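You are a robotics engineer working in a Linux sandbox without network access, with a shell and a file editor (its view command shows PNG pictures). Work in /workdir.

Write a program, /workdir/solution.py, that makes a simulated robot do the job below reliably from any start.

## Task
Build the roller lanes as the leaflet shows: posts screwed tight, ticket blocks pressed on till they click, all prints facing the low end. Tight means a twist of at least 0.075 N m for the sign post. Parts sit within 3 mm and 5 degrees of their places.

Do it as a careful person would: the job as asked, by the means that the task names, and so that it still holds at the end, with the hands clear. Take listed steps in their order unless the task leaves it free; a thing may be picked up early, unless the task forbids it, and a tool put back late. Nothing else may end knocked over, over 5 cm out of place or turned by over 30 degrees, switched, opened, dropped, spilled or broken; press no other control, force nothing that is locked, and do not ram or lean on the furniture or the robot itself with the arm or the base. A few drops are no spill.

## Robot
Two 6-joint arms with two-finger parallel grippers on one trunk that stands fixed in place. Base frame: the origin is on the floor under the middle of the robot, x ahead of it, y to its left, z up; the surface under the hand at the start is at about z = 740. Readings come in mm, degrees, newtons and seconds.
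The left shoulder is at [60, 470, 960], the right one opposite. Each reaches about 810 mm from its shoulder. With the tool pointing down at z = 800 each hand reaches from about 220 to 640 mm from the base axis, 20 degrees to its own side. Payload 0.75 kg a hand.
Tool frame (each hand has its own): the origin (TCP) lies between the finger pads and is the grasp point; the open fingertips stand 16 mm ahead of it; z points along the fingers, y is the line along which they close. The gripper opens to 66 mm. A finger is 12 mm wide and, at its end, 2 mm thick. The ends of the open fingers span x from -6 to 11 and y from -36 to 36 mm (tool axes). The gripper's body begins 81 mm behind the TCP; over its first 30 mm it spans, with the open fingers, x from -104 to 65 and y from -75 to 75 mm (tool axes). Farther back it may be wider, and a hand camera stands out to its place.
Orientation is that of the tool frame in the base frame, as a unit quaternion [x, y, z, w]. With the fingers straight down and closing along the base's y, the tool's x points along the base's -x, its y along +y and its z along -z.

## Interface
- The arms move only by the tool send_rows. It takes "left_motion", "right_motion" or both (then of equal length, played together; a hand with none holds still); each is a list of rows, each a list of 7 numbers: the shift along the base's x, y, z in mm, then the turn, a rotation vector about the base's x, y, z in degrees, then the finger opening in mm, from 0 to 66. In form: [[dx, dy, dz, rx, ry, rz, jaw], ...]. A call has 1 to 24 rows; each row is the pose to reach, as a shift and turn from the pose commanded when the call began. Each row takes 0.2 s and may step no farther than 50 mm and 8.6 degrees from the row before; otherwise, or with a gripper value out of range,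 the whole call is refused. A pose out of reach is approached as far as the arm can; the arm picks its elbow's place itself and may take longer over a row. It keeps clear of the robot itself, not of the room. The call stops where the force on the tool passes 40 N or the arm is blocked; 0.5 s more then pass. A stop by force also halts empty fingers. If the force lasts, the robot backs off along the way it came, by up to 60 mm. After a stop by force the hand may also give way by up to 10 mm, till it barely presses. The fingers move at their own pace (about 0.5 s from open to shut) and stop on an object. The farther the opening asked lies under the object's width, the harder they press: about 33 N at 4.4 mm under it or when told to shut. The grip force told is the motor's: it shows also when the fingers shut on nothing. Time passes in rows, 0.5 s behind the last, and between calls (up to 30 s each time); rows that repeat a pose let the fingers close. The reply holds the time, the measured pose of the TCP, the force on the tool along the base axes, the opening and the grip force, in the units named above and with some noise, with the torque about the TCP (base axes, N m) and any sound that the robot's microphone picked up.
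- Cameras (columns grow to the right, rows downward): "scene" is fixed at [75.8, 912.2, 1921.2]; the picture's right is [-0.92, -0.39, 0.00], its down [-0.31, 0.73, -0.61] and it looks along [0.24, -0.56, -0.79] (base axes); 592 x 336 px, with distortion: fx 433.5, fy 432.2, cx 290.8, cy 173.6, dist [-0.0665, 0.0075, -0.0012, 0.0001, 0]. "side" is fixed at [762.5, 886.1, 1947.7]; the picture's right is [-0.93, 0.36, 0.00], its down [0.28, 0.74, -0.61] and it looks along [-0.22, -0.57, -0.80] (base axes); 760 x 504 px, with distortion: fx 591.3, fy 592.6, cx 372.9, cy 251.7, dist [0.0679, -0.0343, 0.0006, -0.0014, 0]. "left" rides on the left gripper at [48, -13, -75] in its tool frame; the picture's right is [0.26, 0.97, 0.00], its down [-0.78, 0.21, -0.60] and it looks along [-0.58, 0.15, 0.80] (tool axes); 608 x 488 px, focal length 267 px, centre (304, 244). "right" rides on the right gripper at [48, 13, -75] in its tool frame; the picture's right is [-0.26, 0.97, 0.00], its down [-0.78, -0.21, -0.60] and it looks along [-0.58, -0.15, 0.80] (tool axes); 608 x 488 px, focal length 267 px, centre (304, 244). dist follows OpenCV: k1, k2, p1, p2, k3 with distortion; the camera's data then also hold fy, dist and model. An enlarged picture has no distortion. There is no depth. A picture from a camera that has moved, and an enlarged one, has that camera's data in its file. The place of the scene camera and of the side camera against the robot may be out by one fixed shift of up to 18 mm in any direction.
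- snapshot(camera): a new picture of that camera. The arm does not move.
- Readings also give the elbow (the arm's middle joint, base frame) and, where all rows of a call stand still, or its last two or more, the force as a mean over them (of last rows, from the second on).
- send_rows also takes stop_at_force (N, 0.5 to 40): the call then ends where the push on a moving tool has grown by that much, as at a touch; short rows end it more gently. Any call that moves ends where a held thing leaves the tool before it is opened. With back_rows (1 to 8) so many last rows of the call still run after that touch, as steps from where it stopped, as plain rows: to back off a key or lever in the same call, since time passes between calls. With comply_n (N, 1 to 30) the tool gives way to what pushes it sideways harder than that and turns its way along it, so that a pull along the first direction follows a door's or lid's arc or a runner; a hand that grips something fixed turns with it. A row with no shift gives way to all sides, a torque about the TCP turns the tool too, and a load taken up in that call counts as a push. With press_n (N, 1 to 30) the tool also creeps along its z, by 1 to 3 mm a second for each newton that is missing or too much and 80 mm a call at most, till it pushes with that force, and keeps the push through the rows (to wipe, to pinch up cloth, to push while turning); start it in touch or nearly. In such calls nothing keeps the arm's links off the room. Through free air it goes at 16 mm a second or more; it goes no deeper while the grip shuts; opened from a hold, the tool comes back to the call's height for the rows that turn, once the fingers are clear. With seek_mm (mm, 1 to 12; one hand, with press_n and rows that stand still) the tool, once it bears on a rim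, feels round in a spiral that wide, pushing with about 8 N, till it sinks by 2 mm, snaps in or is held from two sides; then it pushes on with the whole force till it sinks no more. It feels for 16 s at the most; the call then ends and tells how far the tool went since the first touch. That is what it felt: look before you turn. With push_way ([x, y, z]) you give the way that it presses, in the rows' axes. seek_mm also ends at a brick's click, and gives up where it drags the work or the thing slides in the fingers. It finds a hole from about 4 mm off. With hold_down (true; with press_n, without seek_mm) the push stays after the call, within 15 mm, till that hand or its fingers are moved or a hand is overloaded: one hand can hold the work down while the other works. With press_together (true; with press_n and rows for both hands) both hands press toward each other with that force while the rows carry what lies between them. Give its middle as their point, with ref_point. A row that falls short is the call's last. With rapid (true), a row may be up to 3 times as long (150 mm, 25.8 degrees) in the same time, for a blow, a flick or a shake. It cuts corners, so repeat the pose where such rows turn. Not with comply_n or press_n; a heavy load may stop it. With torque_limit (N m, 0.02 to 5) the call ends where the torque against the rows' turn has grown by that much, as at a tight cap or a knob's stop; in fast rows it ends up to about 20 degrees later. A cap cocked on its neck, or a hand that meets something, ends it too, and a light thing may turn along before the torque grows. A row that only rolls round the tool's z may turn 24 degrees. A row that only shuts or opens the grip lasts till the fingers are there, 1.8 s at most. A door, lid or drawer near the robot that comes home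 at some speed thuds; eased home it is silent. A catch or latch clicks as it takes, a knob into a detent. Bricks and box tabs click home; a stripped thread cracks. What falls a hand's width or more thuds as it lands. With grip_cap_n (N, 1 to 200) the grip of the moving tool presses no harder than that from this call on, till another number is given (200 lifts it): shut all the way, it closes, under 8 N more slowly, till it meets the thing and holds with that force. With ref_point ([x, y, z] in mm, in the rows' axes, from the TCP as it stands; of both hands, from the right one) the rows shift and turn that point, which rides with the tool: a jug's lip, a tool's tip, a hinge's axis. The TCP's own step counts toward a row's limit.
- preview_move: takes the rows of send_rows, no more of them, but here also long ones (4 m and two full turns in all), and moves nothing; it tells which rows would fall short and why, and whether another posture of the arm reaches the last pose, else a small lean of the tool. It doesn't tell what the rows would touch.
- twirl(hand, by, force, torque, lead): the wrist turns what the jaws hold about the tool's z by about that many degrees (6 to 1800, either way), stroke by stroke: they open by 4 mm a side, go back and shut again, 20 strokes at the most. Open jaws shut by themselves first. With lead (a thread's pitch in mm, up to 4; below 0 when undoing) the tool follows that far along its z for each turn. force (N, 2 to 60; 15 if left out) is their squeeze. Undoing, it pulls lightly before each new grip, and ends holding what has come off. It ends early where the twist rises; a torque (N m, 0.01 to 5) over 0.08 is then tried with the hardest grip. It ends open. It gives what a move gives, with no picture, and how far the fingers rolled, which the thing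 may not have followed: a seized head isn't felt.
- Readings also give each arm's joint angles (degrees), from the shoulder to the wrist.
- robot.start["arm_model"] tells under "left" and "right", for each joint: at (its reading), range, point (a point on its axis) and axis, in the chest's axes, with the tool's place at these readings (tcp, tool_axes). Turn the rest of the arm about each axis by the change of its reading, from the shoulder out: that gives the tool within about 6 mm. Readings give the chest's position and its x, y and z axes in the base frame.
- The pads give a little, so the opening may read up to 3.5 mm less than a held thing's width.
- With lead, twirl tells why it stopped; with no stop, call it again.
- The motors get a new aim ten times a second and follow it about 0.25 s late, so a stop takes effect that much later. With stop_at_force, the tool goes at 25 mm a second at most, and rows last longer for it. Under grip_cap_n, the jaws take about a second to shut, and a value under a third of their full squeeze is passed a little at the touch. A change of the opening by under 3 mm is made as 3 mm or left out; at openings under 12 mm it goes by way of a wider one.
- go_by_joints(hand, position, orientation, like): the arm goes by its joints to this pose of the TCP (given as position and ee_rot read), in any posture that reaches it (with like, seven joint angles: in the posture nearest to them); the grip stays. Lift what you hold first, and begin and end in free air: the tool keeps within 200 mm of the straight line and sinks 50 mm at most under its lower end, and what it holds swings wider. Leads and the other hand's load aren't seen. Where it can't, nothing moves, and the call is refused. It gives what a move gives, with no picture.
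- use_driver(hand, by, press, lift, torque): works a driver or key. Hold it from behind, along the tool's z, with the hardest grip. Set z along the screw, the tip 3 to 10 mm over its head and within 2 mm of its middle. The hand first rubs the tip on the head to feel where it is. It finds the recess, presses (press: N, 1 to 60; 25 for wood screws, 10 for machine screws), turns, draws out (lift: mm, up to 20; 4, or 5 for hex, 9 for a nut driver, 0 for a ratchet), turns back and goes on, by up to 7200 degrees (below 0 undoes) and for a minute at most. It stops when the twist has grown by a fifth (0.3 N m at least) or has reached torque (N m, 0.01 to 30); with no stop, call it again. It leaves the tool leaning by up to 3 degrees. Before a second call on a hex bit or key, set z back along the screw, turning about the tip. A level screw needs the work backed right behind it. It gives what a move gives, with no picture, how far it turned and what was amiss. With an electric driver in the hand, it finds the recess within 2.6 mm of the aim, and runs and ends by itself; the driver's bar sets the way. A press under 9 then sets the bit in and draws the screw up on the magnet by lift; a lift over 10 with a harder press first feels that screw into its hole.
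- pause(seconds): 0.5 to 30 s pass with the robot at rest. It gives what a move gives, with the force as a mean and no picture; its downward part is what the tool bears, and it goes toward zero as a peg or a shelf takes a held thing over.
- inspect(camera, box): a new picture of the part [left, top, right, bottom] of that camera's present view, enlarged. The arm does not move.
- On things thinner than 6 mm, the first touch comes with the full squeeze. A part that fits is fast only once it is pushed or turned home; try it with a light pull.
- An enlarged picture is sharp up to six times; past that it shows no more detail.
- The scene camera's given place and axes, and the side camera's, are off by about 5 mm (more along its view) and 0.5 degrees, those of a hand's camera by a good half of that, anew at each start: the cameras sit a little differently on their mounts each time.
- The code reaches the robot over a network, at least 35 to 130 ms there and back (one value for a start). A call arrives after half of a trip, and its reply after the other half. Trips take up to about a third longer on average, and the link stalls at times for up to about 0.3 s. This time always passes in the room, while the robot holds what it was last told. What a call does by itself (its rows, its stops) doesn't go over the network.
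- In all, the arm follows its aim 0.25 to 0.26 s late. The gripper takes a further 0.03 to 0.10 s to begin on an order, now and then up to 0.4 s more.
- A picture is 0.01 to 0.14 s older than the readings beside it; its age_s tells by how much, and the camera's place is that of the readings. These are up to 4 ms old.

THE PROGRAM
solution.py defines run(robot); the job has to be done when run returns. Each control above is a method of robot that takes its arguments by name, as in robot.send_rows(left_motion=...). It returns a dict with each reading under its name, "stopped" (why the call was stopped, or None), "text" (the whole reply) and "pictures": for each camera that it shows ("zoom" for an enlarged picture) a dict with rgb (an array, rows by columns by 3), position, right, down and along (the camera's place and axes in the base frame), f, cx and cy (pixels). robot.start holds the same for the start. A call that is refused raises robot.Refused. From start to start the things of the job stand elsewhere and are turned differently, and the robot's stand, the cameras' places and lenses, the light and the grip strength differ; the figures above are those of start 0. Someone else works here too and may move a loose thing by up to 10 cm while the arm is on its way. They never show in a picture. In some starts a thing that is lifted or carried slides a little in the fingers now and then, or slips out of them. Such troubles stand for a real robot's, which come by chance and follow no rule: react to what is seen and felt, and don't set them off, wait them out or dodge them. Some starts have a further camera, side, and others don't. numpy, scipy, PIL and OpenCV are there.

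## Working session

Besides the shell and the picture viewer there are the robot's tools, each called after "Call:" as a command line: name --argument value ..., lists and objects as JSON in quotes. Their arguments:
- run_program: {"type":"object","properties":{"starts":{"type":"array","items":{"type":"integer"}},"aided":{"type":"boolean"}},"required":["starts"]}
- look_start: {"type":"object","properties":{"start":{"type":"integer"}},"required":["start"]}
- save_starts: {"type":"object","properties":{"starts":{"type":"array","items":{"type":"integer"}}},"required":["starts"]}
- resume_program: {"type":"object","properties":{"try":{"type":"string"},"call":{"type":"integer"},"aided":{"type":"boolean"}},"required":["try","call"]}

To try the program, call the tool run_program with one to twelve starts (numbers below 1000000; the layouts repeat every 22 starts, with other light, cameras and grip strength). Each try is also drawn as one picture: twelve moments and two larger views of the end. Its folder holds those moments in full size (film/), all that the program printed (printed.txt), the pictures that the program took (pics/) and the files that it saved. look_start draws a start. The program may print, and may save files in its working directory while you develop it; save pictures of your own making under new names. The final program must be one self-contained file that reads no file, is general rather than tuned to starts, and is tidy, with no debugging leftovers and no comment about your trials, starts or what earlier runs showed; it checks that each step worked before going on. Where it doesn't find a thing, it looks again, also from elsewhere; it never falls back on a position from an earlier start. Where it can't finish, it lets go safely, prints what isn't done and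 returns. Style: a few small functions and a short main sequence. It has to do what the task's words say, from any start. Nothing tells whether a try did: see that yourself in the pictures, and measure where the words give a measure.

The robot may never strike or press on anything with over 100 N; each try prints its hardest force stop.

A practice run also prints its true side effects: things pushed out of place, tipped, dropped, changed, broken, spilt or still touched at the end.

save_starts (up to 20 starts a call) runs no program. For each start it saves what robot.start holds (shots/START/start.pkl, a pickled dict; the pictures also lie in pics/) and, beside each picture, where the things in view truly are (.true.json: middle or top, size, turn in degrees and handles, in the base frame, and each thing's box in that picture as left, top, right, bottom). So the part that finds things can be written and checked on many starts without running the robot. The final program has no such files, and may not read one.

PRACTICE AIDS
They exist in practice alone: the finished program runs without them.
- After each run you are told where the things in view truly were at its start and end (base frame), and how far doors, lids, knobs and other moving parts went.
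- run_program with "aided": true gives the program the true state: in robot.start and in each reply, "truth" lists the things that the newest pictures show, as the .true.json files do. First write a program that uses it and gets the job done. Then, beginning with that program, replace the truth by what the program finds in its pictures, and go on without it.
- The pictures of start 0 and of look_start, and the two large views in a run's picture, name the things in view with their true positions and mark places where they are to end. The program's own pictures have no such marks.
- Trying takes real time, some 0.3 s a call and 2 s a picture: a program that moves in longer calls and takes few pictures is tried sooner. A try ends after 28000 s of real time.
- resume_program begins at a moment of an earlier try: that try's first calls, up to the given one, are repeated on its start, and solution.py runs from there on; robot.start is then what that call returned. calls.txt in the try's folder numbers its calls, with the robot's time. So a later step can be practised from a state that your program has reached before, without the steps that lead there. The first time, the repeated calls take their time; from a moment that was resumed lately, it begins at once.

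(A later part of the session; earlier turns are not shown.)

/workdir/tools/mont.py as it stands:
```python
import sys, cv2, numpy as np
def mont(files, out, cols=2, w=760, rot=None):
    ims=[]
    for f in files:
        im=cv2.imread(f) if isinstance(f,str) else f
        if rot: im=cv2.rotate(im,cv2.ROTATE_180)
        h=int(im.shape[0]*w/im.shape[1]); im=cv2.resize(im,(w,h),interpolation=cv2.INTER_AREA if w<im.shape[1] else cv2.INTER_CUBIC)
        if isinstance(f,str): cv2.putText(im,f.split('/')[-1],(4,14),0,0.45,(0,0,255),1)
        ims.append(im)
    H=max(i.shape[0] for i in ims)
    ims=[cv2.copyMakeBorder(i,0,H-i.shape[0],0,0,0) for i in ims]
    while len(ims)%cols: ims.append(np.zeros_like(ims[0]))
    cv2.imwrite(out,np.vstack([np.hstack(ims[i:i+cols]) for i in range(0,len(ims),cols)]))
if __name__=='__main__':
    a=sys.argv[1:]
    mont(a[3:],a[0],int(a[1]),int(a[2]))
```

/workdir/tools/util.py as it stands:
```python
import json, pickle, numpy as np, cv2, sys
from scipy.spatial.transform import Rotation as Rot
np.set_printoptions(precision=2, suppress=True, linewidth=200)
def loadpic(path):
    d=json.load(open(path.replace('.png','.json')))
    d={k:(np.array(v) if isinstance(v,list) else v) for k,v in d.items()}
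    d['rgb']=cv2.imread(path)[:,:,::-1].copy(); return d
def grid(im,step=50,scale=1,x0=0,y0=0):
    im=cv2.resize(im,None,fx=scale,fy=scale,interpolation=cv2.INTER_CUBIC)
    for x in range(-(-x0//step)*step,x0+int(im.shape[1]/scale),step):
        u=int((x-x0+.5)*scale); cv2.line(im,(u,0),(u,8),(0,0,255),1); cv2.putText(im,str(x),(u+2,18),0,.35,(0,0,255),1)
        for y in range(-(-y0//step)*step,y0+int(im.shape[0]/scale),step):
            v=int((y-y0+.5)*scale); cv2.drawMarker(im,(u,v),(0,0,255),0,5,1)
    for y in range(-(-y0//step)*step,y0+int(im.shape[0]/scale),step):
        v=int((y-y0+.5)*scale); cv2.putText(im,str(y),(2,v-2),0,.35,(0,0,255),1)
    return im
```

View /workdir/tmp/m.png

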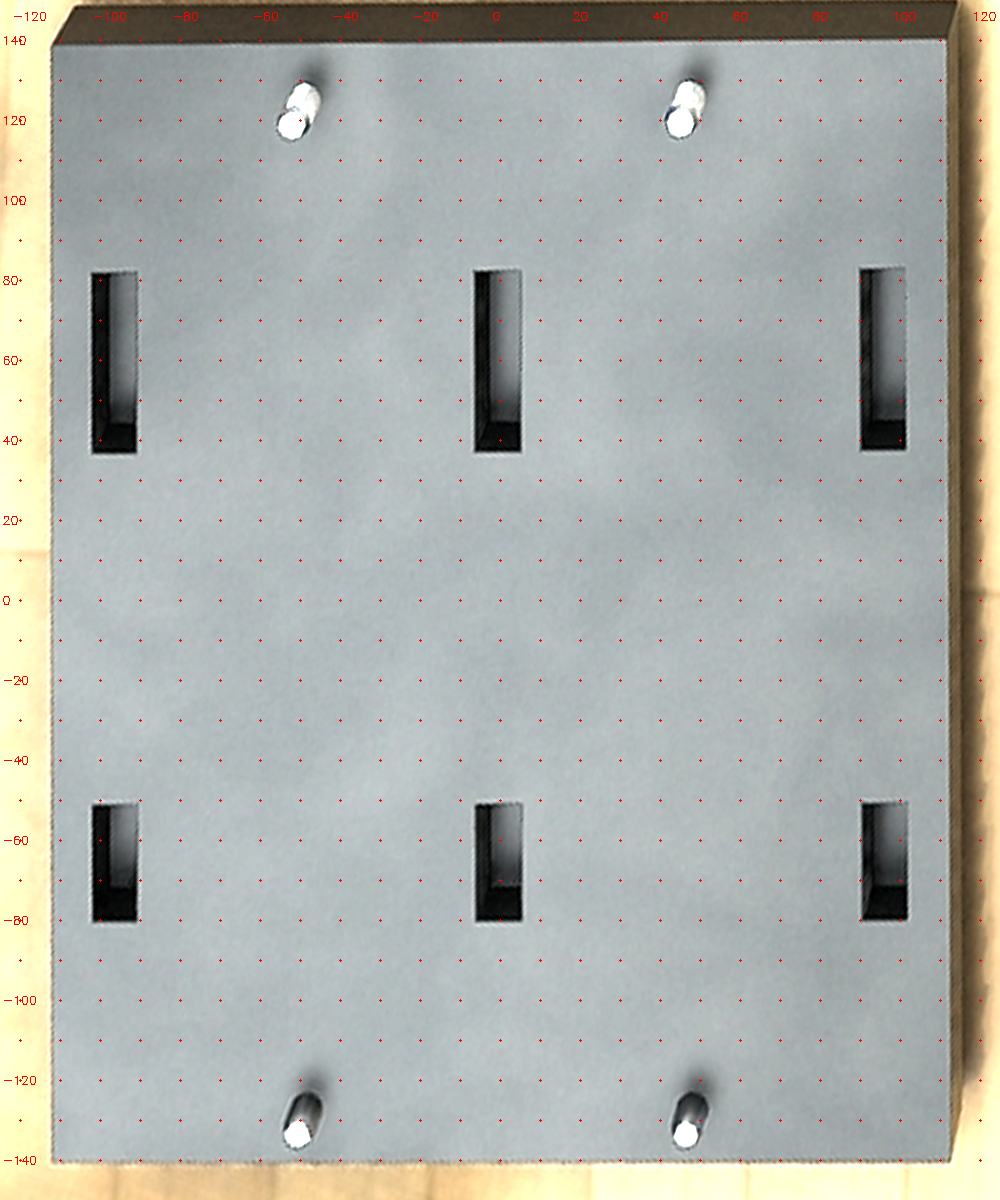

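```bash
cd /workdir; cat > tools/vis0.py <<'EOF'
import numpy as np, cv2
from scipy.spatial.transform import Rotation as Rot
from scipy.spatial import ConvexHull
def rv(v): return Rot.from_rotvec(np.radians(v)).as_matrix()
def lg(R): return np.degrees(Rot.from_matrix(R).as_rotvec())
def frame(p=(0,0,0),R=None):
    T=np.eye(4); T[:3,3]=p
    if R is not None: T[:3,:3]=R
    return T
def inv(T): return frame(-T[:3,:3].T@T[:3,3],T[:3,:3].T)
def app(T,P): return np.asarray(P,float)@T[:3,:3].T+T[:3,3]
def campose(pic):
    U,_,V=np.linalg.svd(np.column_stack([pic['right'],pic['down'],pic['along']]))
    return frame(pic['position'],U@V)
def planes(pts):
    return np.unique(np.round(ConvexHull(pts).equations,5),axis=0)
def boxpts(lo,hi): return np.array([[x,y,z] for x in (lo[0],hi[0]) for y in (lo[1],hi[1]) for z in (lo[2],hi[2])],float)
def loop(P): P=np.array(P,float); return [(P[i],P[(i+1)%len(P)]) for i in range(len(P))]
def rect(x0,x1,y0,y1,z): return loop([(x0,y0,z),(x1,y0,z),(x1,y1,z),(x0,y1,z)])
def hidden(eye,P,solids,tol=0.3):
    out=np.zeros(len(P),bool); D=P-eye
    for E in solids:
        a=E[:,:3]@eye+E[:,3]+tol; b=D@E[:,:3].T
        with np.errstate(divide='ignore',invalid='ignore'): t=-a/b
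        lo=np.where(b<0,t,0).max(1); hi=np.where(b>=0,t,1).min(1)
        out|=np.maximum(lo,0)<np.minimum(hi,1)
    return out
class Img:
    def __init__(s,pic,mask=None):
        s.f,s.c=pic['f'],np.array([pic['cx']-.5,pic['cy']-.5]); s.rgb=pic['rgb']; s.mask=mask
        s.im=cv2.GaussianBlur(np.log(pic['rgb'].astype(np.float32)+25),(0,0),0.7)
        s.T=campose(pic)
    def proj(s,P): return P[...,:2]/np.maximum(P[...,2:],1e-3)*s.f+s.c
def samples(img,T,edges,solids,step=5):
    P,D,I=[],[],[]
    for k,(a,b) in enumerate(edges):
        L=np.linalg.norm(b-a); z=max(app(T,[a,b])[:,2].min(),60)
        n=int(np.clip(L*img.f/z/step,1,60)); t=(np.arange(n)+.5)/n
        P.append(a+t[:,None]*(b-a)); D.append(np.tile((b-a)/L,(n,1))); I+= [k]*n
    P,D,I=np.vstack(P),np.vstack(D),np.array(I)
    C=app(T,P); u=img.proj(C); h,w=img.im.shape[:2]
    ok=(C[:,2]>20)&(u[:,0]>3)&(u[:,0]<w-4)&(u[:,1]>3)&(u[:,1]<h-4)&~hidden(inv(T)[:3,3],P,solids)
    if img.mask is not None: ok[ok]&=~img.mask[u[ok,1].astype(int),u[ok,0].astype(int)]
    return P[ok],D[ok],I[ok]
def profile(img,T,P,D,r):
    C=app(T,P); u=img.proj(C); t=img.proj(C+D@T[:3,:3].T*.1)-u; t/=np.linalg.norm(t,axis=1)[:,None]
    n=np.c_[-t[:,1],t[:,0]]; k=np.arange(-r-1.5,r+1.6,.5)
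    pr=0
    for o in (-1.5,0,1.5):
        xy=(u[:,None]+k[None,:,None]*n[:,None]+o*t[:,None]).astype(np.float32)
        pr=pr+cv2.remap(img.im,xy[...,0],xy[...,1],cv2.INTER_LINEAR,borderMode=cv2.BORDER_REPLICATE)/3
    g=np.linalg.norm(pr[:,2:]-pr[:,:-2],axis=2)
    return u,n,k[1:-1],g
def match(img,T,P,D,r):
    u,n,k,g=profile(img,T,P,D,r)
    m=g[:,1:-1]; pk=(m>=g[:,:-2])&(m>g[:,2:])&(m>0.035)
    sc=np.where(pk,np.sqrt(m)*np.exp(-.5*(k[1:-1]/(.7*r))**2),0)
    j=sc.argmax(1); i=np.arange(len(P)); a,b,c=g[i,j],g[i,j+1],g[i,j+2]
    d=k[j+1]+.25*(a-c)/np.minimum(a-2*b+c,-1e-6)
    return u+d[:,None]*n,n,np.where(sc[i,j]>0,np.minimum(b/.12,1),0)
def jac(img,T,P,n):
    C=app(T,P); z=C[:,2:]
    g=img.f/z*np.c_[n,-(n*C[:,:2]).sum(1)/z[:,0]]@T[:3,:3]
    return np.c_[g,np.cross(P,g)*np.pi/180]
def fit(img,T,edges,solids,ranges=(16,10,6,4,3,2,2),prior=(20,20,20,5,5,5)):
    W=np.diag(1/np.array(prior,float)**2); T0=T
    for r in ranges:
        P,D,I=samples(img,T,edges,solids)
        if len(P)<6: return T,0,None
        q,n,w0=match(img,T,P,D,r)
        for it in range(4):
            e=((q-img.proj(app(T,P)))*n).sum(1); w=w0/(1+(e/(.25*r))**2)**2
            J=jac(img,T,P,n); X=inv(T0)@T; x=np.r_[X[:3,3],lg(X[:3,:3])]
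            H=(J.T*w)@J+W; dx=np.linalg.solve(H,(J.T*w)@e-W@x)
            T=T@frame(dx[:3],rv(dx[3:]))
    return T,np.mean((w0>0)&(abs(e)<1)),dict(H=H,P=P,e=e,w=w,I=I,n=n,q=q,J=J,w0=w0)
def draw(img,T,edges,solids,scale=2,im=None,col=(0,0,255)):
    if im is None: im=cv2.resize(img.rgb[:,:,::-1],None,fx=scale,fy=scale,interpolation=cv2.INTER_CUBIC)
    P,D,I=samples(img,T,edges,solids,3)
    for u in img.proj(app(T,P)): cv2.circle(im,(int((u[0]+.5)*scale*16-8),int((u[1]+.5)*scale*16-8)),8,col,-1,cv2.LINE_AA,4)
    return im
def deck_model(w=11.6,h=20,l0=37,l1=83,s0=-80,s1=-50,px=96,W=112,L=140):
    E=rect(-W,W,-L,L,0)+rect(-W,W,-L,L,-h)+[(np.array([x,y,0.]),np.array([x,y,-h])) for x in (-W,W) for y in (-L,L)]
    for x in (-px,0,px): E+=rect(x-w/2,x+w/2,l0,l1,0)+rect(x-w/2,x+w/2,s0,s1,0)
    return E,[planes(boxpts((-W,-L,-h),(W,L,0)))]
EOF
cat > tools/t1.py <<'EOF'
import sys; sys.path.insert(0,'/workdir/tools')
from util import *; from vis0 import *
from mont import mont
masks={}
LOGS={s:pickle.load(open(f'runs/005_start{s}/log.pkl','rb')) for s in (0,2)}
for side in ('left','right'):
    ims=[l[5]['rgb'].max(2) for l in LOGS[0] if l[0]=='pic' and l[1]==side]
    m=np.max(ims,0)<75
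    masks[side]=cv2.dilate(cv2.morphologyEx(m.astype(np.uint8),cv2.MORPH_OPEN,np.ones((5,5))),np.ones((15,15)))>0
E,S=deck_model()
out=[];res=[]
for s,(x,y,yaw) in ((0,(496,57,3)),(2,(530,-9,-89))):
  D=frame((x,y,760),rv([0,0,yaw]))
  for l in LOGS[s]:
    if l[0]!='pic': continue
    img=Img(l[5],masks[l[1]]); T0=inv(img.T)@D
    best=None
    for dx in (-3,0,3):
      for dy in (-3,0,3):
        T,sc,info=fit(img,frame(R=rv([dx,dy,0]))@T0,E,S)
        if best is None or sc>best[1]: best=T,sc,info
    T,sc,info=best
    Tc=D@inv(T); r=l[4]; Tt=frame(r[l[1]+'_position'],Rot.from_quat(r[l[1]+'_ee_rot']).as_matrix())
    Ttrue=Tc@inv(img.T)@Tt
    d=inv(Tt)@Ttrue
    print(s,l[1],'%.2f'%sc,'q',np.array(r[l[1]+'_joint angles']),'base',Ttrue[:3,3]-Tt[:3,3],lg(Ttrue[:3,:3]@Tt[:3,:3].T))
    res.append(dict(s=s,side=l[1],sc=sc,r=r,Tc=Tc,Tcr=img.T,Tt=Tt,info=info,T=T,cp=l[2],cR=l[3]))
    out.append(draw(img,T,E,S,1))
pickle.dump(res,open('tmp/res.pkl','wb'))
mont(out[1::8],'tmp/m.png',4,456)
EOF
python3 tools/t1.py
```

```text
0 left 0.99 q [ 49.8  27.5   0.   65.1   7.   62.3 101.5] base [ 0.2  -1.73  1.71] [ 3.52 -1.63 -0.29]
0 left 0.86 q [ 66.2  34.1   0.   56.5  -9.4  66.3 119.6] base [ 1.19 -3.73  2.54] [ 2.89 -2.81  0.28]
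0 left 0.73 q [ 65.7  28.1   0.   69.5  -4.8  69.9 102.6] base [ 2.15 -2.43  4.79] [ 2.71 -2.65 -0.35]
0 left 0.86 q [51.3 27.4  0.  86.4  7.3 44.8 76.7] base [-3.22 -1.23  2.26] [ 3.04 -1.48 -1.75]
0 left 0.74 q [58.2 49.   0.  42.9 -0.1 86.  79.6] base [-0.75 -2.81  1.71] [ 3.3  -2.98  0.11]
0 left 0.75 q [61.9 22.7  0.  89.1 -4.7 56.4 84.6] base [ 1.14 -3.76  3.72] [ 3.08 -2.29 -1.11]
0 left 0.59 q [54.4 26.8  0.  80.5 -1.3 68.4 45.4] base [ 1.15 -5.5   4.06] [ 4.09 -1.88  0.2 ]
0 left 0.79 q [62.1 27.6  0.  80.4 -2.9 66.1 52.2] base [ 0.56 -1.02  4.45] [ 2.79 -2.39 -1.01]
0 left 0.75 q [48.5 14.2  0.  96.9  3.8 61.7 13.2] base [-0.98  1.04  4.41] [ 3.45 -1.32 -1.3 ]
0 left 0.75 q [ 40.9  14.2   0.   90.7   1.7  72.4 -11. ] base [-1.66  1.91  4.79] [ 3.79 -1.27 -0.84]
0 left 0.96 q [ 29.1  40.8   0.   59.    1.1  81.5 -77.9] base [-1.3   4.87  5.23] [ 3.98 -0.6  -0.48]
0 left 0.60 q [  23.3   27.3    0.    72.4    6.1   76.7 -101.1] base [ 42.92 -10.81   9.77] [ 7.36  7.4  -3.52]
0 left 0.76 q [  19.1   30.5    0.    79.3   22.9   50.9 -129.1] base [-1.14 -7.   -2.22] [ 4.24  1.38 -2.13]
0 left 0.93 q [  33.2   46.8    0.    41.     0.1   87.  -111.6] base [1.81 4.02 3.15] [ 3.96 -0.37  0.37]
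0 left 0.88 q [  27.    33.6    0.    75.1    4.7   53.6 -121. ] base [-1.56  2.86  2.51] [ 4.   -0.15 -1.39]
0 left 0.99 q [  27.1   27.7    0.    72.6    5.2   65.9 -134.7] base [-0.75  4.03  3.02] [ 4.   -0.36 -0.71]
0 right 0.63 q [59.6 27.7  0.  80.4  9.4 41.7 88.9] base [-0.87  5.48 -1.56] [-0.16 -4.55  3.3 ]
0 right 0.56 q [65.  50.8  0.  46.6 -7.3 58.  95.8] base [  0.35   6.31 -11.62] [-0.1  -6.44  2.83]
0 right 0.77 q [ 75.1  28.4   0.   82.9 -17.9  51.8  96.3] base [-8.07  7.19 -0.03] [ 1.05 -4.33  4.59]
0 right 0.73 q [66.  23.1  0.  89.5  0.4 43.2 58.9] base [-15.82   9.87   4.97] [ 0.24 -4.49  3.63]
0 right 0.68 q [ 71.1  32.    0.   80.7 -23.5  45.5  73.4] base [-13.39   7.63   3.79] [ 0.91 -3.92  4.84]
0 right 0.80 q [60.2 34.9  0.  71.3 -5.9 59.2 49. ] base [-10.06   8.55   5.51] [ 0.01 -3.99  3.78]
0 right 0.58 q [ 82.1  19.1   0.  101.1 -27.1  51.3  81.4] base [ 34.04 -33.21  -3.95] [ 3.73 -1.78  8.69]
0 right 0.51 q [61.2 30.   0.  74.5  0.3 65.5 39.6] base [-5.79  2.38  2.98] [ 2.18 -4.1   1.76]
0 right 0.48 q [ 71.   37.7   0.   66.3 -19.2  65.4  52.3] base [-4.11  9.02 18.98] [ 2.52 -0.98  2.16]
0 right 0.69 q [ 69.6  14.2   0.  107.3 -14.8  37.7  53.1] base [14.01  1.1   7.36] [ 2.34 -1.42  6.4 ]
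0 right 0.95 q [ 46.8  31.1   0.   75.8   4.5  63.5 -39.8] base [-2.39 -0.07  3.71] [-0.73 -3.68  3.64]
0 right 0.40 q [ 49.   25.2   0.   97.3 -20.1  30.3 -40.2] base [-10.43   6.55  -3.48] [ 1.03 -4.58  1.93]
0 right 0.76 q [ 30.3  29.2   0.   67.4   4.5  73.7 -93.6] base [ 7.01 12.97  6.58] [-3.53 -2.69  3.55]
0 right 0.98 q [ 36.3  44.5   0.   38.   -0.3  97.5 -93.3] base [ 3.63 -0.37  3.54] [-1.49 -3.35  2.14]
0 right 0.75 q [ 43.3  33.7   0.   80.8 -16.8  40.8 -78.2] base [-3.03 -1.7   6.7 ] [-0.27 -3.45  4.24]
0 right 0.99 q [ 35.4  43.6   0.   48.1   1.8  75.1 -97.9] base [2.09 0.78 4.5 ] [-1.84 -3.61  2.74]
2 left 0.99 q [ 49.9  27.1   0.   65.9   6.8  61.9 101.8] base [-0.75 -3.92  0.35] [ 0.17 -1.07  0.86]
2 left 0.97 q [ 66.3  34.2   0.   56.5  -9.4  66.2 119.7] base [-2.38 -4.79 -1.01] [-0.22 -1.23  0.64]
2 left 0.85 q [ 65.7  27.9   0.   69.8  -4.7  69.8 102.7] base [-1.74 -5.44 -1.02] [-0.08 -1.29  0.7 ]
2 left 0.95 q [51.5 27.6  0.  86.1  6.8 45.4 77.2] base [-1.26 -3.56  0.52] [ 0.25 -0.94  0.65]
2 left 0.98 q [58.1 49.2  0.  42.8 -0.2 86.2 79.5] base [-0.45 -5.49 -2.06] [ 0.41 -1.29  0.9 ]
2 left 0.79 q [62.1 22.6  0.  89.6 -5.  56.  84.9] base [-1.4  -4.58 -0.77] [-0.12 -1.11  0.52]
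2 left 0.85 q [54.5 26.5  0.  81.2 -1.6 68.  45.6] base [-1.76 -4.81 -0.73] [ 0.12 -1.06  0.65]
2 left 0.88 q [62.1 27.5  0.  81.3 -3.2 65.9 52.4] base [-2.11 -4.69 -1.37] [-0.05 -1.02  0.61]
2 left 0.93 q [48.4 13.8  0.  97.5  4.  61.4 12.9] base [-3.89 -3.49  1.05] [ 0.49 -0.91  0.6 ]
2 left 0.99 q [ 40.8  13.8   0.   91.5   1.8  72.3 -11.2] base [-1.98 -2.68  4.09] [ 0.74 -0.49  0.65]
2 left 0.87 q [ 29.   40.6   0.   59.6   1.3  80.9 -78.2] base [-0.12  0.6   6.26] [ 1.75 -0.95  0.39]
2 left 0.79 q [  23.3   27.2    0.    73.     6.4   76.  -101.1] base [ 1.12 -3.08  4.65] [ 2.08 -0.22  0.42]
2 left 0.83 q [  18.9   30.5    0.    79.6   23.2   50.8 -129.5] base [-2.55  1.1   0.32] [ 1.04 -0.37  0.87]
2 left 1.00 q [  33.3   46.9    0.    40.6    0.4   87.2 -111.7] base [-2.68 -0.26  0.54] [ 0.94 -1.06  1.  ]
2 left 0.79 q [  26.7   33.5    0.    75.6    5.2   52.9 -122. ] base [-3.11  0.33  1.38] [ 0.95 -0.88  0.84]
2 left 0.88 q [  26.8   27.1    0.    73.6    5.3   65.4 -135.5] base [-3.4   0.22  1.48] [ 1.02 -1.12  0.97]
2 right 0.76 q [59.5 28.2  0.  80.3  9.5 41.5 88.5] base [ 7.81 -7.59 -1.36] [ 0.52  5.43 -2.84]
2 right 0.78 q [65.  51.1  0.  46.1 -7.3 57.9 96. ] base [  7.66 -11.29  -3.7 ] [ 0.35  5.42 -2.41]
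2 right 0.55 q [ 75.   28.4   0.   83.  -17.8  51.6  95.7] base [ 3.12 -6.76  8.05] [ 0.23  3.59 -3.19]
2 right 0.49 q [66.2 23.1  0.  90.  -0.2 42.9 59.3] base [ 4.73  0.62 -2.49] [ 0.01  5.27 -3.63]
2 right 0.68 q [ 71.1  31.6   0.   81.2 -23.6  45.1  73.5] base [-2.74 -3.04 17.78] [ 0.04  7.33 -3.72]
2 right 0.74 q [60.3 35.1  0.  70.8 -6.1 59.5 49.3] base [ 2.29 -9.61 -3.12] [ 0.46  5.23 -3.22]
2 right 0.55 q [ 82.1  19.3   0.  100.8 -26.9  51.3  81.2] base [-9.13 16.15 -6.75] [ 1.69 -1.36 -0.52]
2 right 0.73 q [61.2 29.9  0.  74.9  0.4 65.1 39.6] base [ 0.44 -8.95 -1.01] [ 0.42  5.32 -2.82]
2 right 0.46 q [ 71.3  38.    0.   65.6 -19.8  65.9  52.8] base [ -9.69 -11.88   1.08] [ 5.92 -2.04  2.07]
2 right 0.68 q [ 69.7  14.1   0.  107.2 -14.7  38.6  53.2] base [ -7.97 -16.83  19.32] [-0.41  6.88 -4.1 ]
2 right 0.69 q [ 46.8  30.8   0.   75.9   4.3  63.4 -39.7] base [-1.93 -2.91 10.94] [-1.14  4.95 -3.04]
2 right 0.27 q [ 49.   25.2   0.   97.6 -20.6  30.3 -39.9] base [ -4.3   -4.9  -11.96] [-2.08  1.24  1.16]
2 right 0.55 q [ 30.5  29.5   0.   66.7   4.3  74.1 -93.5] base [ 2.75 14.04  4.55] [-2.17 -1.07 -4.35]
2 right 0.91 q [ 36.5  44.3   0.   38.6  -0.4  97.  -93. ] base [ -3.29 -10.71  -0.04] [ 2.72  4.47 -1.  ]
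2 right 0.47 q [ 43.4  33.6   0.   81.1 -17.1  40.8 -78. ] base [-23.13  -6.98 -19.59] [ 2.34 -2.83 -4.06]
2 right 0.59 q [ 35.5  43.8   0.   47.5   1.5  75.5 -97.9] base [-17.11 -10.3   -2.83] [ 3.73  0.86 -1.18]
```

```bash
cd /workdir; cat > tools/kin0.py <<'EOF'
import numpy as np
from vis0 import *
def fk(q,side,P=(60,470,960,60,299.85,300,200)):
    sg=1 if side=='left' else -1
    q=np.array(q,float)
    if len(q)==7: q=np.delete(q,2)
    T=frame((P[0],sg*P[1],P[2]),rv([0,0,-sg*q[0]])); Ts=[T]
    T=T@frame(R=rv([0,q[1],0])); Ts.append(T)
    T=T@frame((P[3],0,P[4]),rv([0,q[2],0])); Ts.append(T)
    T=T@frame(R=rv([0,0,-sg*q[3]])); Ts.append(T)
    T=T@frame((0,0,P[5]),rv([0,q[4],0])); Ts.append(T)
    T=T@frame((0,0,P[6]),rv([0,0,-sg*q[5]])); Ts.append(T)
    return Ts
EOF
python3 - <<'EOF'
import sys; sys.path.insert(0,'/workdir/tools')
from util import *; from kin0 import *
res=pickle.load(open('tmp/res.pkl','rb'))
for d in res[::5]:
    T=fk(d['r'][d['side']+'_joint angles'],d['side'])[-1]
    X=inv(d['Tt'])@T; print(d['side'],T[:3,3]-d['Tt'][:3,3],lg(X[:3,:3]), (inv(d['Tt'])@d['Tcr'])[:3,3], lg((inv(d['Tt'])@d['Tcr'])[:3,:3]),(inv(T)@d['Tcr'])[:3,3], lg((inv(T)@d['Tcr'])[:3,:3]))
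for s in range(0,20,3):
    st=pickle.load(open(f'shots/{s}/start.pkl','rb'))
    for side in ('left','right'):
        T=fk(st[side+'_joint angles'],side)[-1]; X=inv(T)@campose(st['pictures'][side])
        print(s,side,T[:3,3]-st[side+'_position'],X[:3,3],lg(X[:3,:3]),st['pictures'][side]['f'],st['pictures'][side]['rgb'].shape,st['chest position'])
EOF
```

```text
left [-0.33 -0.88 -0.44] [0.03 0.09 0.12] [ 48.14 -12.47 -73.84] [-31.09 -24.17  72.48] [ 47.45 -12.58 -74.44] [-31.2  -24.19  72.36]
left [ 0.28 -0.85 -0.2 ] [ 0.11 -0.02  0.01] [ 47.97 -12.7  -73.6 ] [-31.21 -24.15  72.39] [ 47.88 -12.01 -73.95] [-31.29 -24.06  72.42]
left [ 0.28 -0.06 -0.3 ] [0.06 0.   0.15] [ 47.78 -12.18 -73.68] [-31.17 -23.97  72.54] [ 47.72 -12.68 -73.95] [-31.25 -23.89  72.41]
left [ 0.58 -0.38  0.17] [-0.13  0.11  0.11] [ 47.88 -12.42 -73.77] [-31.1  -23.88  72.59] [ 47.57 -12.93 -73.71] [-31.08 -24.02  72.43]
right [ 0.45 -0.03 -0.46] [ 0.04  0.02 -0.05] [ 47.45  11.34 -74.14] [-25.82 -33.48 100.71] [ 47.66  11.55 -74.71] [-25.86 -33.48 100.77]
right [ 0.35  0.27 -0.49] [-0.02  0.   -0.01] [ 47.32  11.45 -73.95] [-25.81 -33.48 100.8 ] [ 47.54  11.47 -74.56] [-25.79 -33.5  100.8 ]
right [ 0.39 -0.03 -0.76] [-0.02  0.   -0.03] [ 47.24  11.66 -74.03] [-25.57 -33.46 100.83] [ 47.11  11.61 -74.87] [-25.55 -33.48 100.85]
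left [ 0.15 -0.76 -0.28] [0.07 0.02 0.12] [ 47.76 -12.74 -74.07] [-31.03 -24.14  72.47] [ 47.53 -12.34 -74.57] [-31.12 -24.08  72.37]
left [ 0.26 -0.93 -0.27] [-0.05 -0.05  0.14] [ 47.66 -12.82 -74.07] [-31.26 -24.12  72.52] [ 48.26 -12.28 -74.53] [-31.21 -24.06  72.39]
left [ 0.23 -0.27 -0.58] [-0.02  0.05  0.06] [ 48.06 -12.34 -73.82] [-31.23 -23.92  72.56] [ 48.09 -12.66 -74.39] [-31.25 -23.96  72.48]
right [-0.41  0.76 -0.21] [-0.09  0.08 -0.13] [ 47.11  11.6  -74.08] [-25.71 -33.49 100.73] [ 46.57  11.24 -74.24] [-25.69 -33.67 100.8 ]
right [ 0.38  0.18 -1.  ] [-0.01  0.05 -0.06] [ 47.14  11.28 -73.84] [-25.7  -33.52 100.76] [ 47.48  11.43 -74.84] [-25.73 -33.58 100.81]
right [ 0.16  0.37 -0.87] [-0.04  0.11 -0.07] [ 47.35  11.27 -73.86] [-25.51 -33.27 100.87] [ 47.65  11.57 -74.69] [-25.57 -33.4  100.91]
0 left [ 0.14 -0.49  0.14] [ 48.   -12.01 -73.92] [-31.31 -24.02  72.38] 266.6 (488, 608, 3) [-0.1, -0.0, 960.0]
0 right [ 0.63  0.13 -0.35] [ 47.66  11.31 -74.46] [-25.78 -33.47 100.83] 266.6 (488, 608, 3) [-0.1, -0.0, 960.0]
3 left [ 0.41 -0.44 -0.18] [ 48.   -12.24 -74.12] [-31.1  -23.98  72.34] 266.6 (488, 608, 3) [-0.2, 0.1, 959.9]
3 right [-0.    0.2  -0.22] [ 47.34  11.17 -74.23] [-25.62 -33.44 100.84] 266.6 (488, 608, 3) [-0.2, 0.1, 959.9]
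6 left [ 0.29 -0.04 -0.24] [ 48.14 -12.13 -74.29] [-31.15 -24.09  72.43] 266.6 (488, 608, 3) [-0.0, -0.0, 959.9]
6 right [ 0.12 -0.01 -0.11] [ 47.2   11.39 -74.35] [-25.7  -33.46 100.87] 266.6 (488, 608, 3) [-0.0, -0.0, 959.9]
9 left [ 0.06 -0.06 -0.14] [ 48.12 -12.43 -74.09] [-31.24 -23.92  72.27] 266.6 (488, 608, 3) [-0.1, 0.0, 960.0]
9 right [ 0.03  0.17 -0.23] [ 47.26  10.9  -74.37] [-25.71 -33.37 100.85] 266.6 (488, 608, 3) [-0.1, 0.0, 960.0]
12 left [ 0.45 -0.2  -0.1 ] [ 48.27 -12.4  -74.04] [-31.2  -24.11  72.53] 266.6 (488, 608, 3) [-0.0, 0.1, 960.2]
12 right [ 0.1   0.32 -0.74] [ 47.46  11.14 -74.74] [-25.73 -33.53 100.93] 266.6 (488, 608, 3) [-0.0, 0.1, 960.2]
15 left [ 0.06 -0.19 -0.11] [ 47.91 -12.38 -74.07] [-31.18 -23.9   72.35] 266.6 (488, 608, 3) [-0.0, -0.0, 960.1]
15 right [-0.08  0.41 -0.91] [ 47.33  11.11 -74.89] [-25.68 -33.42 100.82] 266.6 (488, 608, 3) [-0.0, -0.0, 960.1]
18 left [ 0.04 -0.27 -0.56] [ 48.29 -12.22 -74.56] [-31.18 -23.98  72.36] 266.6 (488, 608, 3) [0.1, 0.0, 960.0]
18 right [-0.15  0.14 -0.7 ] [ 47.37  11.14 -74.71] [-25.76 -33.33 100.91] 266.6 (488, 608, 3) [0.1, 0.0, 960.0]
```

```bash
cd /workdir; cat > tools/t2.py <<'EOF'
import sys; sys.path.insert(0,'/workdir/tools')
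from util import *; from kin0 import *
from mont import mont
from scipy.optimize import least_squares
masks={}
LOGS={s:pickle.load(open(f'runs/005_start{s}/log.pkl','rb')) for s in (0,2)}
for side in ('left','right'):
    ims=np.array([l[5]['rgb'].max(2) for s in (0,2) for l in LOGS[s] if l[0]=='pic' and l[1]==side])
    m=np.percentile(ims,90,axis=0)<85
    masks[side]=cv2.dilate(cv2.morphologyEx(m.astype(np.uint8),cv2.MORPH_OPEN,np.ones((5,5))),np.ones((13,13)))>0
pickle.dump(masks,open('tmp/masks.pkl','wb'))
res=pickle.load(open('tmp/res.pkl','rb'))
E,S=deck_model(); out=[]; res2=[]
for s,(x,y,yaw) in ((0,(496,57,3)),(2,(530,-9,-89))):
  D=frame((x,y,760),rv([0,0,yaw]))
  for side in ('left','right'):
    rs=[d for d in res if d['s']==s and d['side']==side]; ls=[l for l in LOGS[s] if l[0]=='pic' and l[1]==side]
    def pred(p,d):
        q=np.delete(d['r'][side+'_joint angles'],2)
        return fk(q+p[:6],side)[-1]@inv(fk(q,side)[-1])@d['Tcr']@frame(p[6:9],rv(p[9:12]))
    def f(p):
        o=[]
        for d in rs:
            X=inv(pred(p,d))@d['Tc']; o.append(np.r_[X[:3,3],lg(X[:3,:3])*3]*(d['sc']>.7)*d['sc']**3)
        return np.r_[np.concatenate(o),p[:6]/5,p[6:9]/3,p[9:]/.3]
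    for it in range(3):
        p=least_squares(f,np.zeros(12),loss='cauchy').x
        for d,l in zip(rs,ls):
            img=Img(l[5],masks[side])
            T,sc,info=fit(img,inv(pred(p,d))@D,E,S,ranges=(6,4,3,2,2),prior=(5,5,5,1,1,1))
            d.update(Tc=D@inv(T),sc=sc,T=T,info=info)
    print(s,side,p)
    for d,l in zip(rs,ls):
        X=inv(pred(p,d))@d['Tc']; print('  %.2f'%d['sc'],X[:3,3],lg(X[:3,:3]))
        out.append(draw(Img(l[5],masks[side]),d['T'],E,S,2)[:700,200:1100])
pickle.dump(res,open('tmp/res2.pkl','wb'))
mont([out[i] for i in (3,19,20,25)],'tmp/m.png',2,900)
EOF
python3 tools/t2.py
```

```text
0 left [ 1.16  1.02 -1.89 -3.88  2.4   1.22 -2.1   0.2  -4.19  0.01 -0.03 -0.01]
  0.99 [-0.51 -1.13  0.57] [-0.18  0.02 -0.07]
  0.85 [-1.64 -1.47  0.57] [-0.06  0.07  0.26]
  0.73 [-0.79 -0.33  0.67] [0.09 0.01 0.17]
  0.86 [ 2.17  1.04 -0.27] [-0.   -0.06 -0.05]
  0.83 [-1.24  4.74 -2.12] [ 0.77 -0.1   0.36]
  0.75 [-0.33 -1.01  0.9 ] [-0.01  0.23  0.16]
  0.77 [ 0.27 -0.73  0.13] [0.04 0.01 0.02]
  0.79 [0.71 0.52 0.53] [ 0.19 -0.09 -0.01]
  0.74 [-1.19 -2.45 -1.46] [-0.02  0.23 -0.05]
  0.75 [-1.51 -1.21 -0.28] [ 0.    0.05 -0.07]
  0.94 [ 0.15  0.27 -0.69] [-0.18  0.09  0.02]
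  0.81 [0.52 0.26 0.63] [-0.12 -0.   -0.08]
  0.82 [-0.65  2.27 -1.28] [0.54 0.13 0.02]
  0.95 [ 3.8  -0.63 -0.02] [-0.22 -0.15 -0.19]
  0.89 [ 0.39  1.45 -0.69] [ 0.23 -0.17  0.03]
  0.98 [0.36 1.57 0.26] [ 0.14  0.01 -0.04]
0 right [ 1.67 -0.37  0.43 -3.37 -1.98 -0.95  0.8  -3.37 -6.11 -0.07  0.12  0.07]
  0.82 [-0.84 -0.08 -0.24] [-0.03 -0.08 -0.08]
  0.88 [-0.93  0.15 -0.6 ] [-0.03 -0.12  0.05]
  0.81 [ 1.63  0.19 -1.54] [ 0.03 -0.18  0.04]
  0.73 [ 0.7   0.63 -0.88] [ 0.06 -0.04  0.03]
  0.81 [ 0.7   0.66 -0.59] [ 0.02 -0.01  0.13]
  0.81 [-0.29 -0.06 -0.05] [-0.06 -0.05 -0.02]
  0.80 [-0.78  1.57 -1.98] [0.11 0.31 0.17]
  0.81 [-1.3  -0.18  0.4 ] [-0.14  0.11 -0.01]
  0.78 [ 1.08  1.11 -0.7 ] [ 0.02 -0.13  0.12]
  0.80 [0.67 0.63 0.12] [-0.05  0.15  0.01]
  0.95 [-1.33 -0.24 -0.35] [-0.02  0.1  -0.03]
  0.94 [-0.42  0.7   0.45] [-0.05  0.11  0.04]
  0.87 [ 0.51 -0.95 -0.05] [ 0.15 -0.02 -0.07]
  0.97 [ 0.6  -1.95  0.53] [-0.05 -0.03  0.12]
  0.98 [-0.1  -0.11  0.74] [-0.09  0.1  -0.04]
  0.97 [ 1.23 -0.88  0.2 ] [ 0.09 -0.02 -0.07]
2 left [ 0.82  0.37  0.24 -1.55 -0.94  1.91 -1.83  2.03 -4.14  0.13 -0.14 -0.09]
  1.00 [ 0.43 -0.52  0.01] [-0.07 -0.28 -0.03]
  0.97 [ 1.17 -0.96  1.98] [-0.12 -0.13  0.04]
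  0.86 [ 0.69 -1.81  1.29] [-0.08 -0.01  0.01]
  0.96 [-0.3   0.18  1.12] [-0.26 -0.03 -0.26]
  0.98 [-0.37 -0.54  1.68] [0.06 0.08 0.18]
  0.78 [-0.03 -1.05  1.91] [-0.08  0.15 -0.14]
  0.85 [-0.1  -0.49  0.83] [ 0.14  0.01 -0.17]
  0.88 [-0.03 -0.76  1.68] [ 0.18  0.07 -0.14]
  0.93 [-0.99 -1.2  -1.34] [-0.06  0.05 -0.09]
  0.99 [-0.06  1.15 -2.45] [ 0.16 -0.23 -0.25]
  0.83 [-0.59  0.32 -2.19] [-0.13 -0.09  0.1 ]
  0.78 [ 3.72  5.6  -2.36] [ 0.49 -0.65 -0.01]
  0.82 [ 0.99  1.53 -2.49] [0.15 0.35 0.23]
  1.00 [-2.05  0.64 -0.97] [-0.13  0.08  0.2 ]
  0.78 [-0.7   1.4  -2.29] [ 0.31  0.26 -0.02]
  0.88 [-1.48  2.86 -1.12] [0.25 0.27 0.11]
2 right [-2.34 -0.26  0.33  5.08  2.06 -0.64 -0.1  -0.97  0.49  0.07  0.05  0.03]
  0.76 [ 2.86 -0.28  0.74] [ 0.15 -0.41 -0.24]
  0.77 [1.08 0.25 0.48] [ 0.17 -0.02 -0.07]
  0.77 [-2.07 -1.96 -1.95] [-0.21  0.24  0.11]
  0.80 [ 0.15  0.95 -0.26] [0.3  0.   0.02]
  0.73 [0.31 0.14 0.83] [-0.02  0.16  0.11]
  0.75 [2.19 0.14 0.67] [-0.   -0.17 -0.1 ]
  0.82 [-1.59 -3.54 -1.48] [-0.57  0.09  0.15]
  0.73 [-0.72  1.18 -0.72] [ 0.18 -0.01 -0.14]
  0.72 [-0.03 -0.94  0.68] [-0.29  0.04  0.05]
  0.77 [-0.62  1.39  0.28] [0.16 0.06 0.02]
  0.80 [-0.    1.34  0.2 ] [0.34 0.13 0.11]
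  0.73 [-1.09 -1.65  0.27] [-0.39  0.32  0.27]
  0.68 [-0.34  0.72  0.57] [ 0.13 -0.04  0.17]
  0.80 [ 0.6  -2.   -0.82] [ 0.06 -0.08 -0.09]
  0.74 [-0.24 -2.85  1.39] [-0.59 -0.04  0.  ]
  0.78 [0.75 1.64 0.98] [ 0.24 -0.12  0.05]
```

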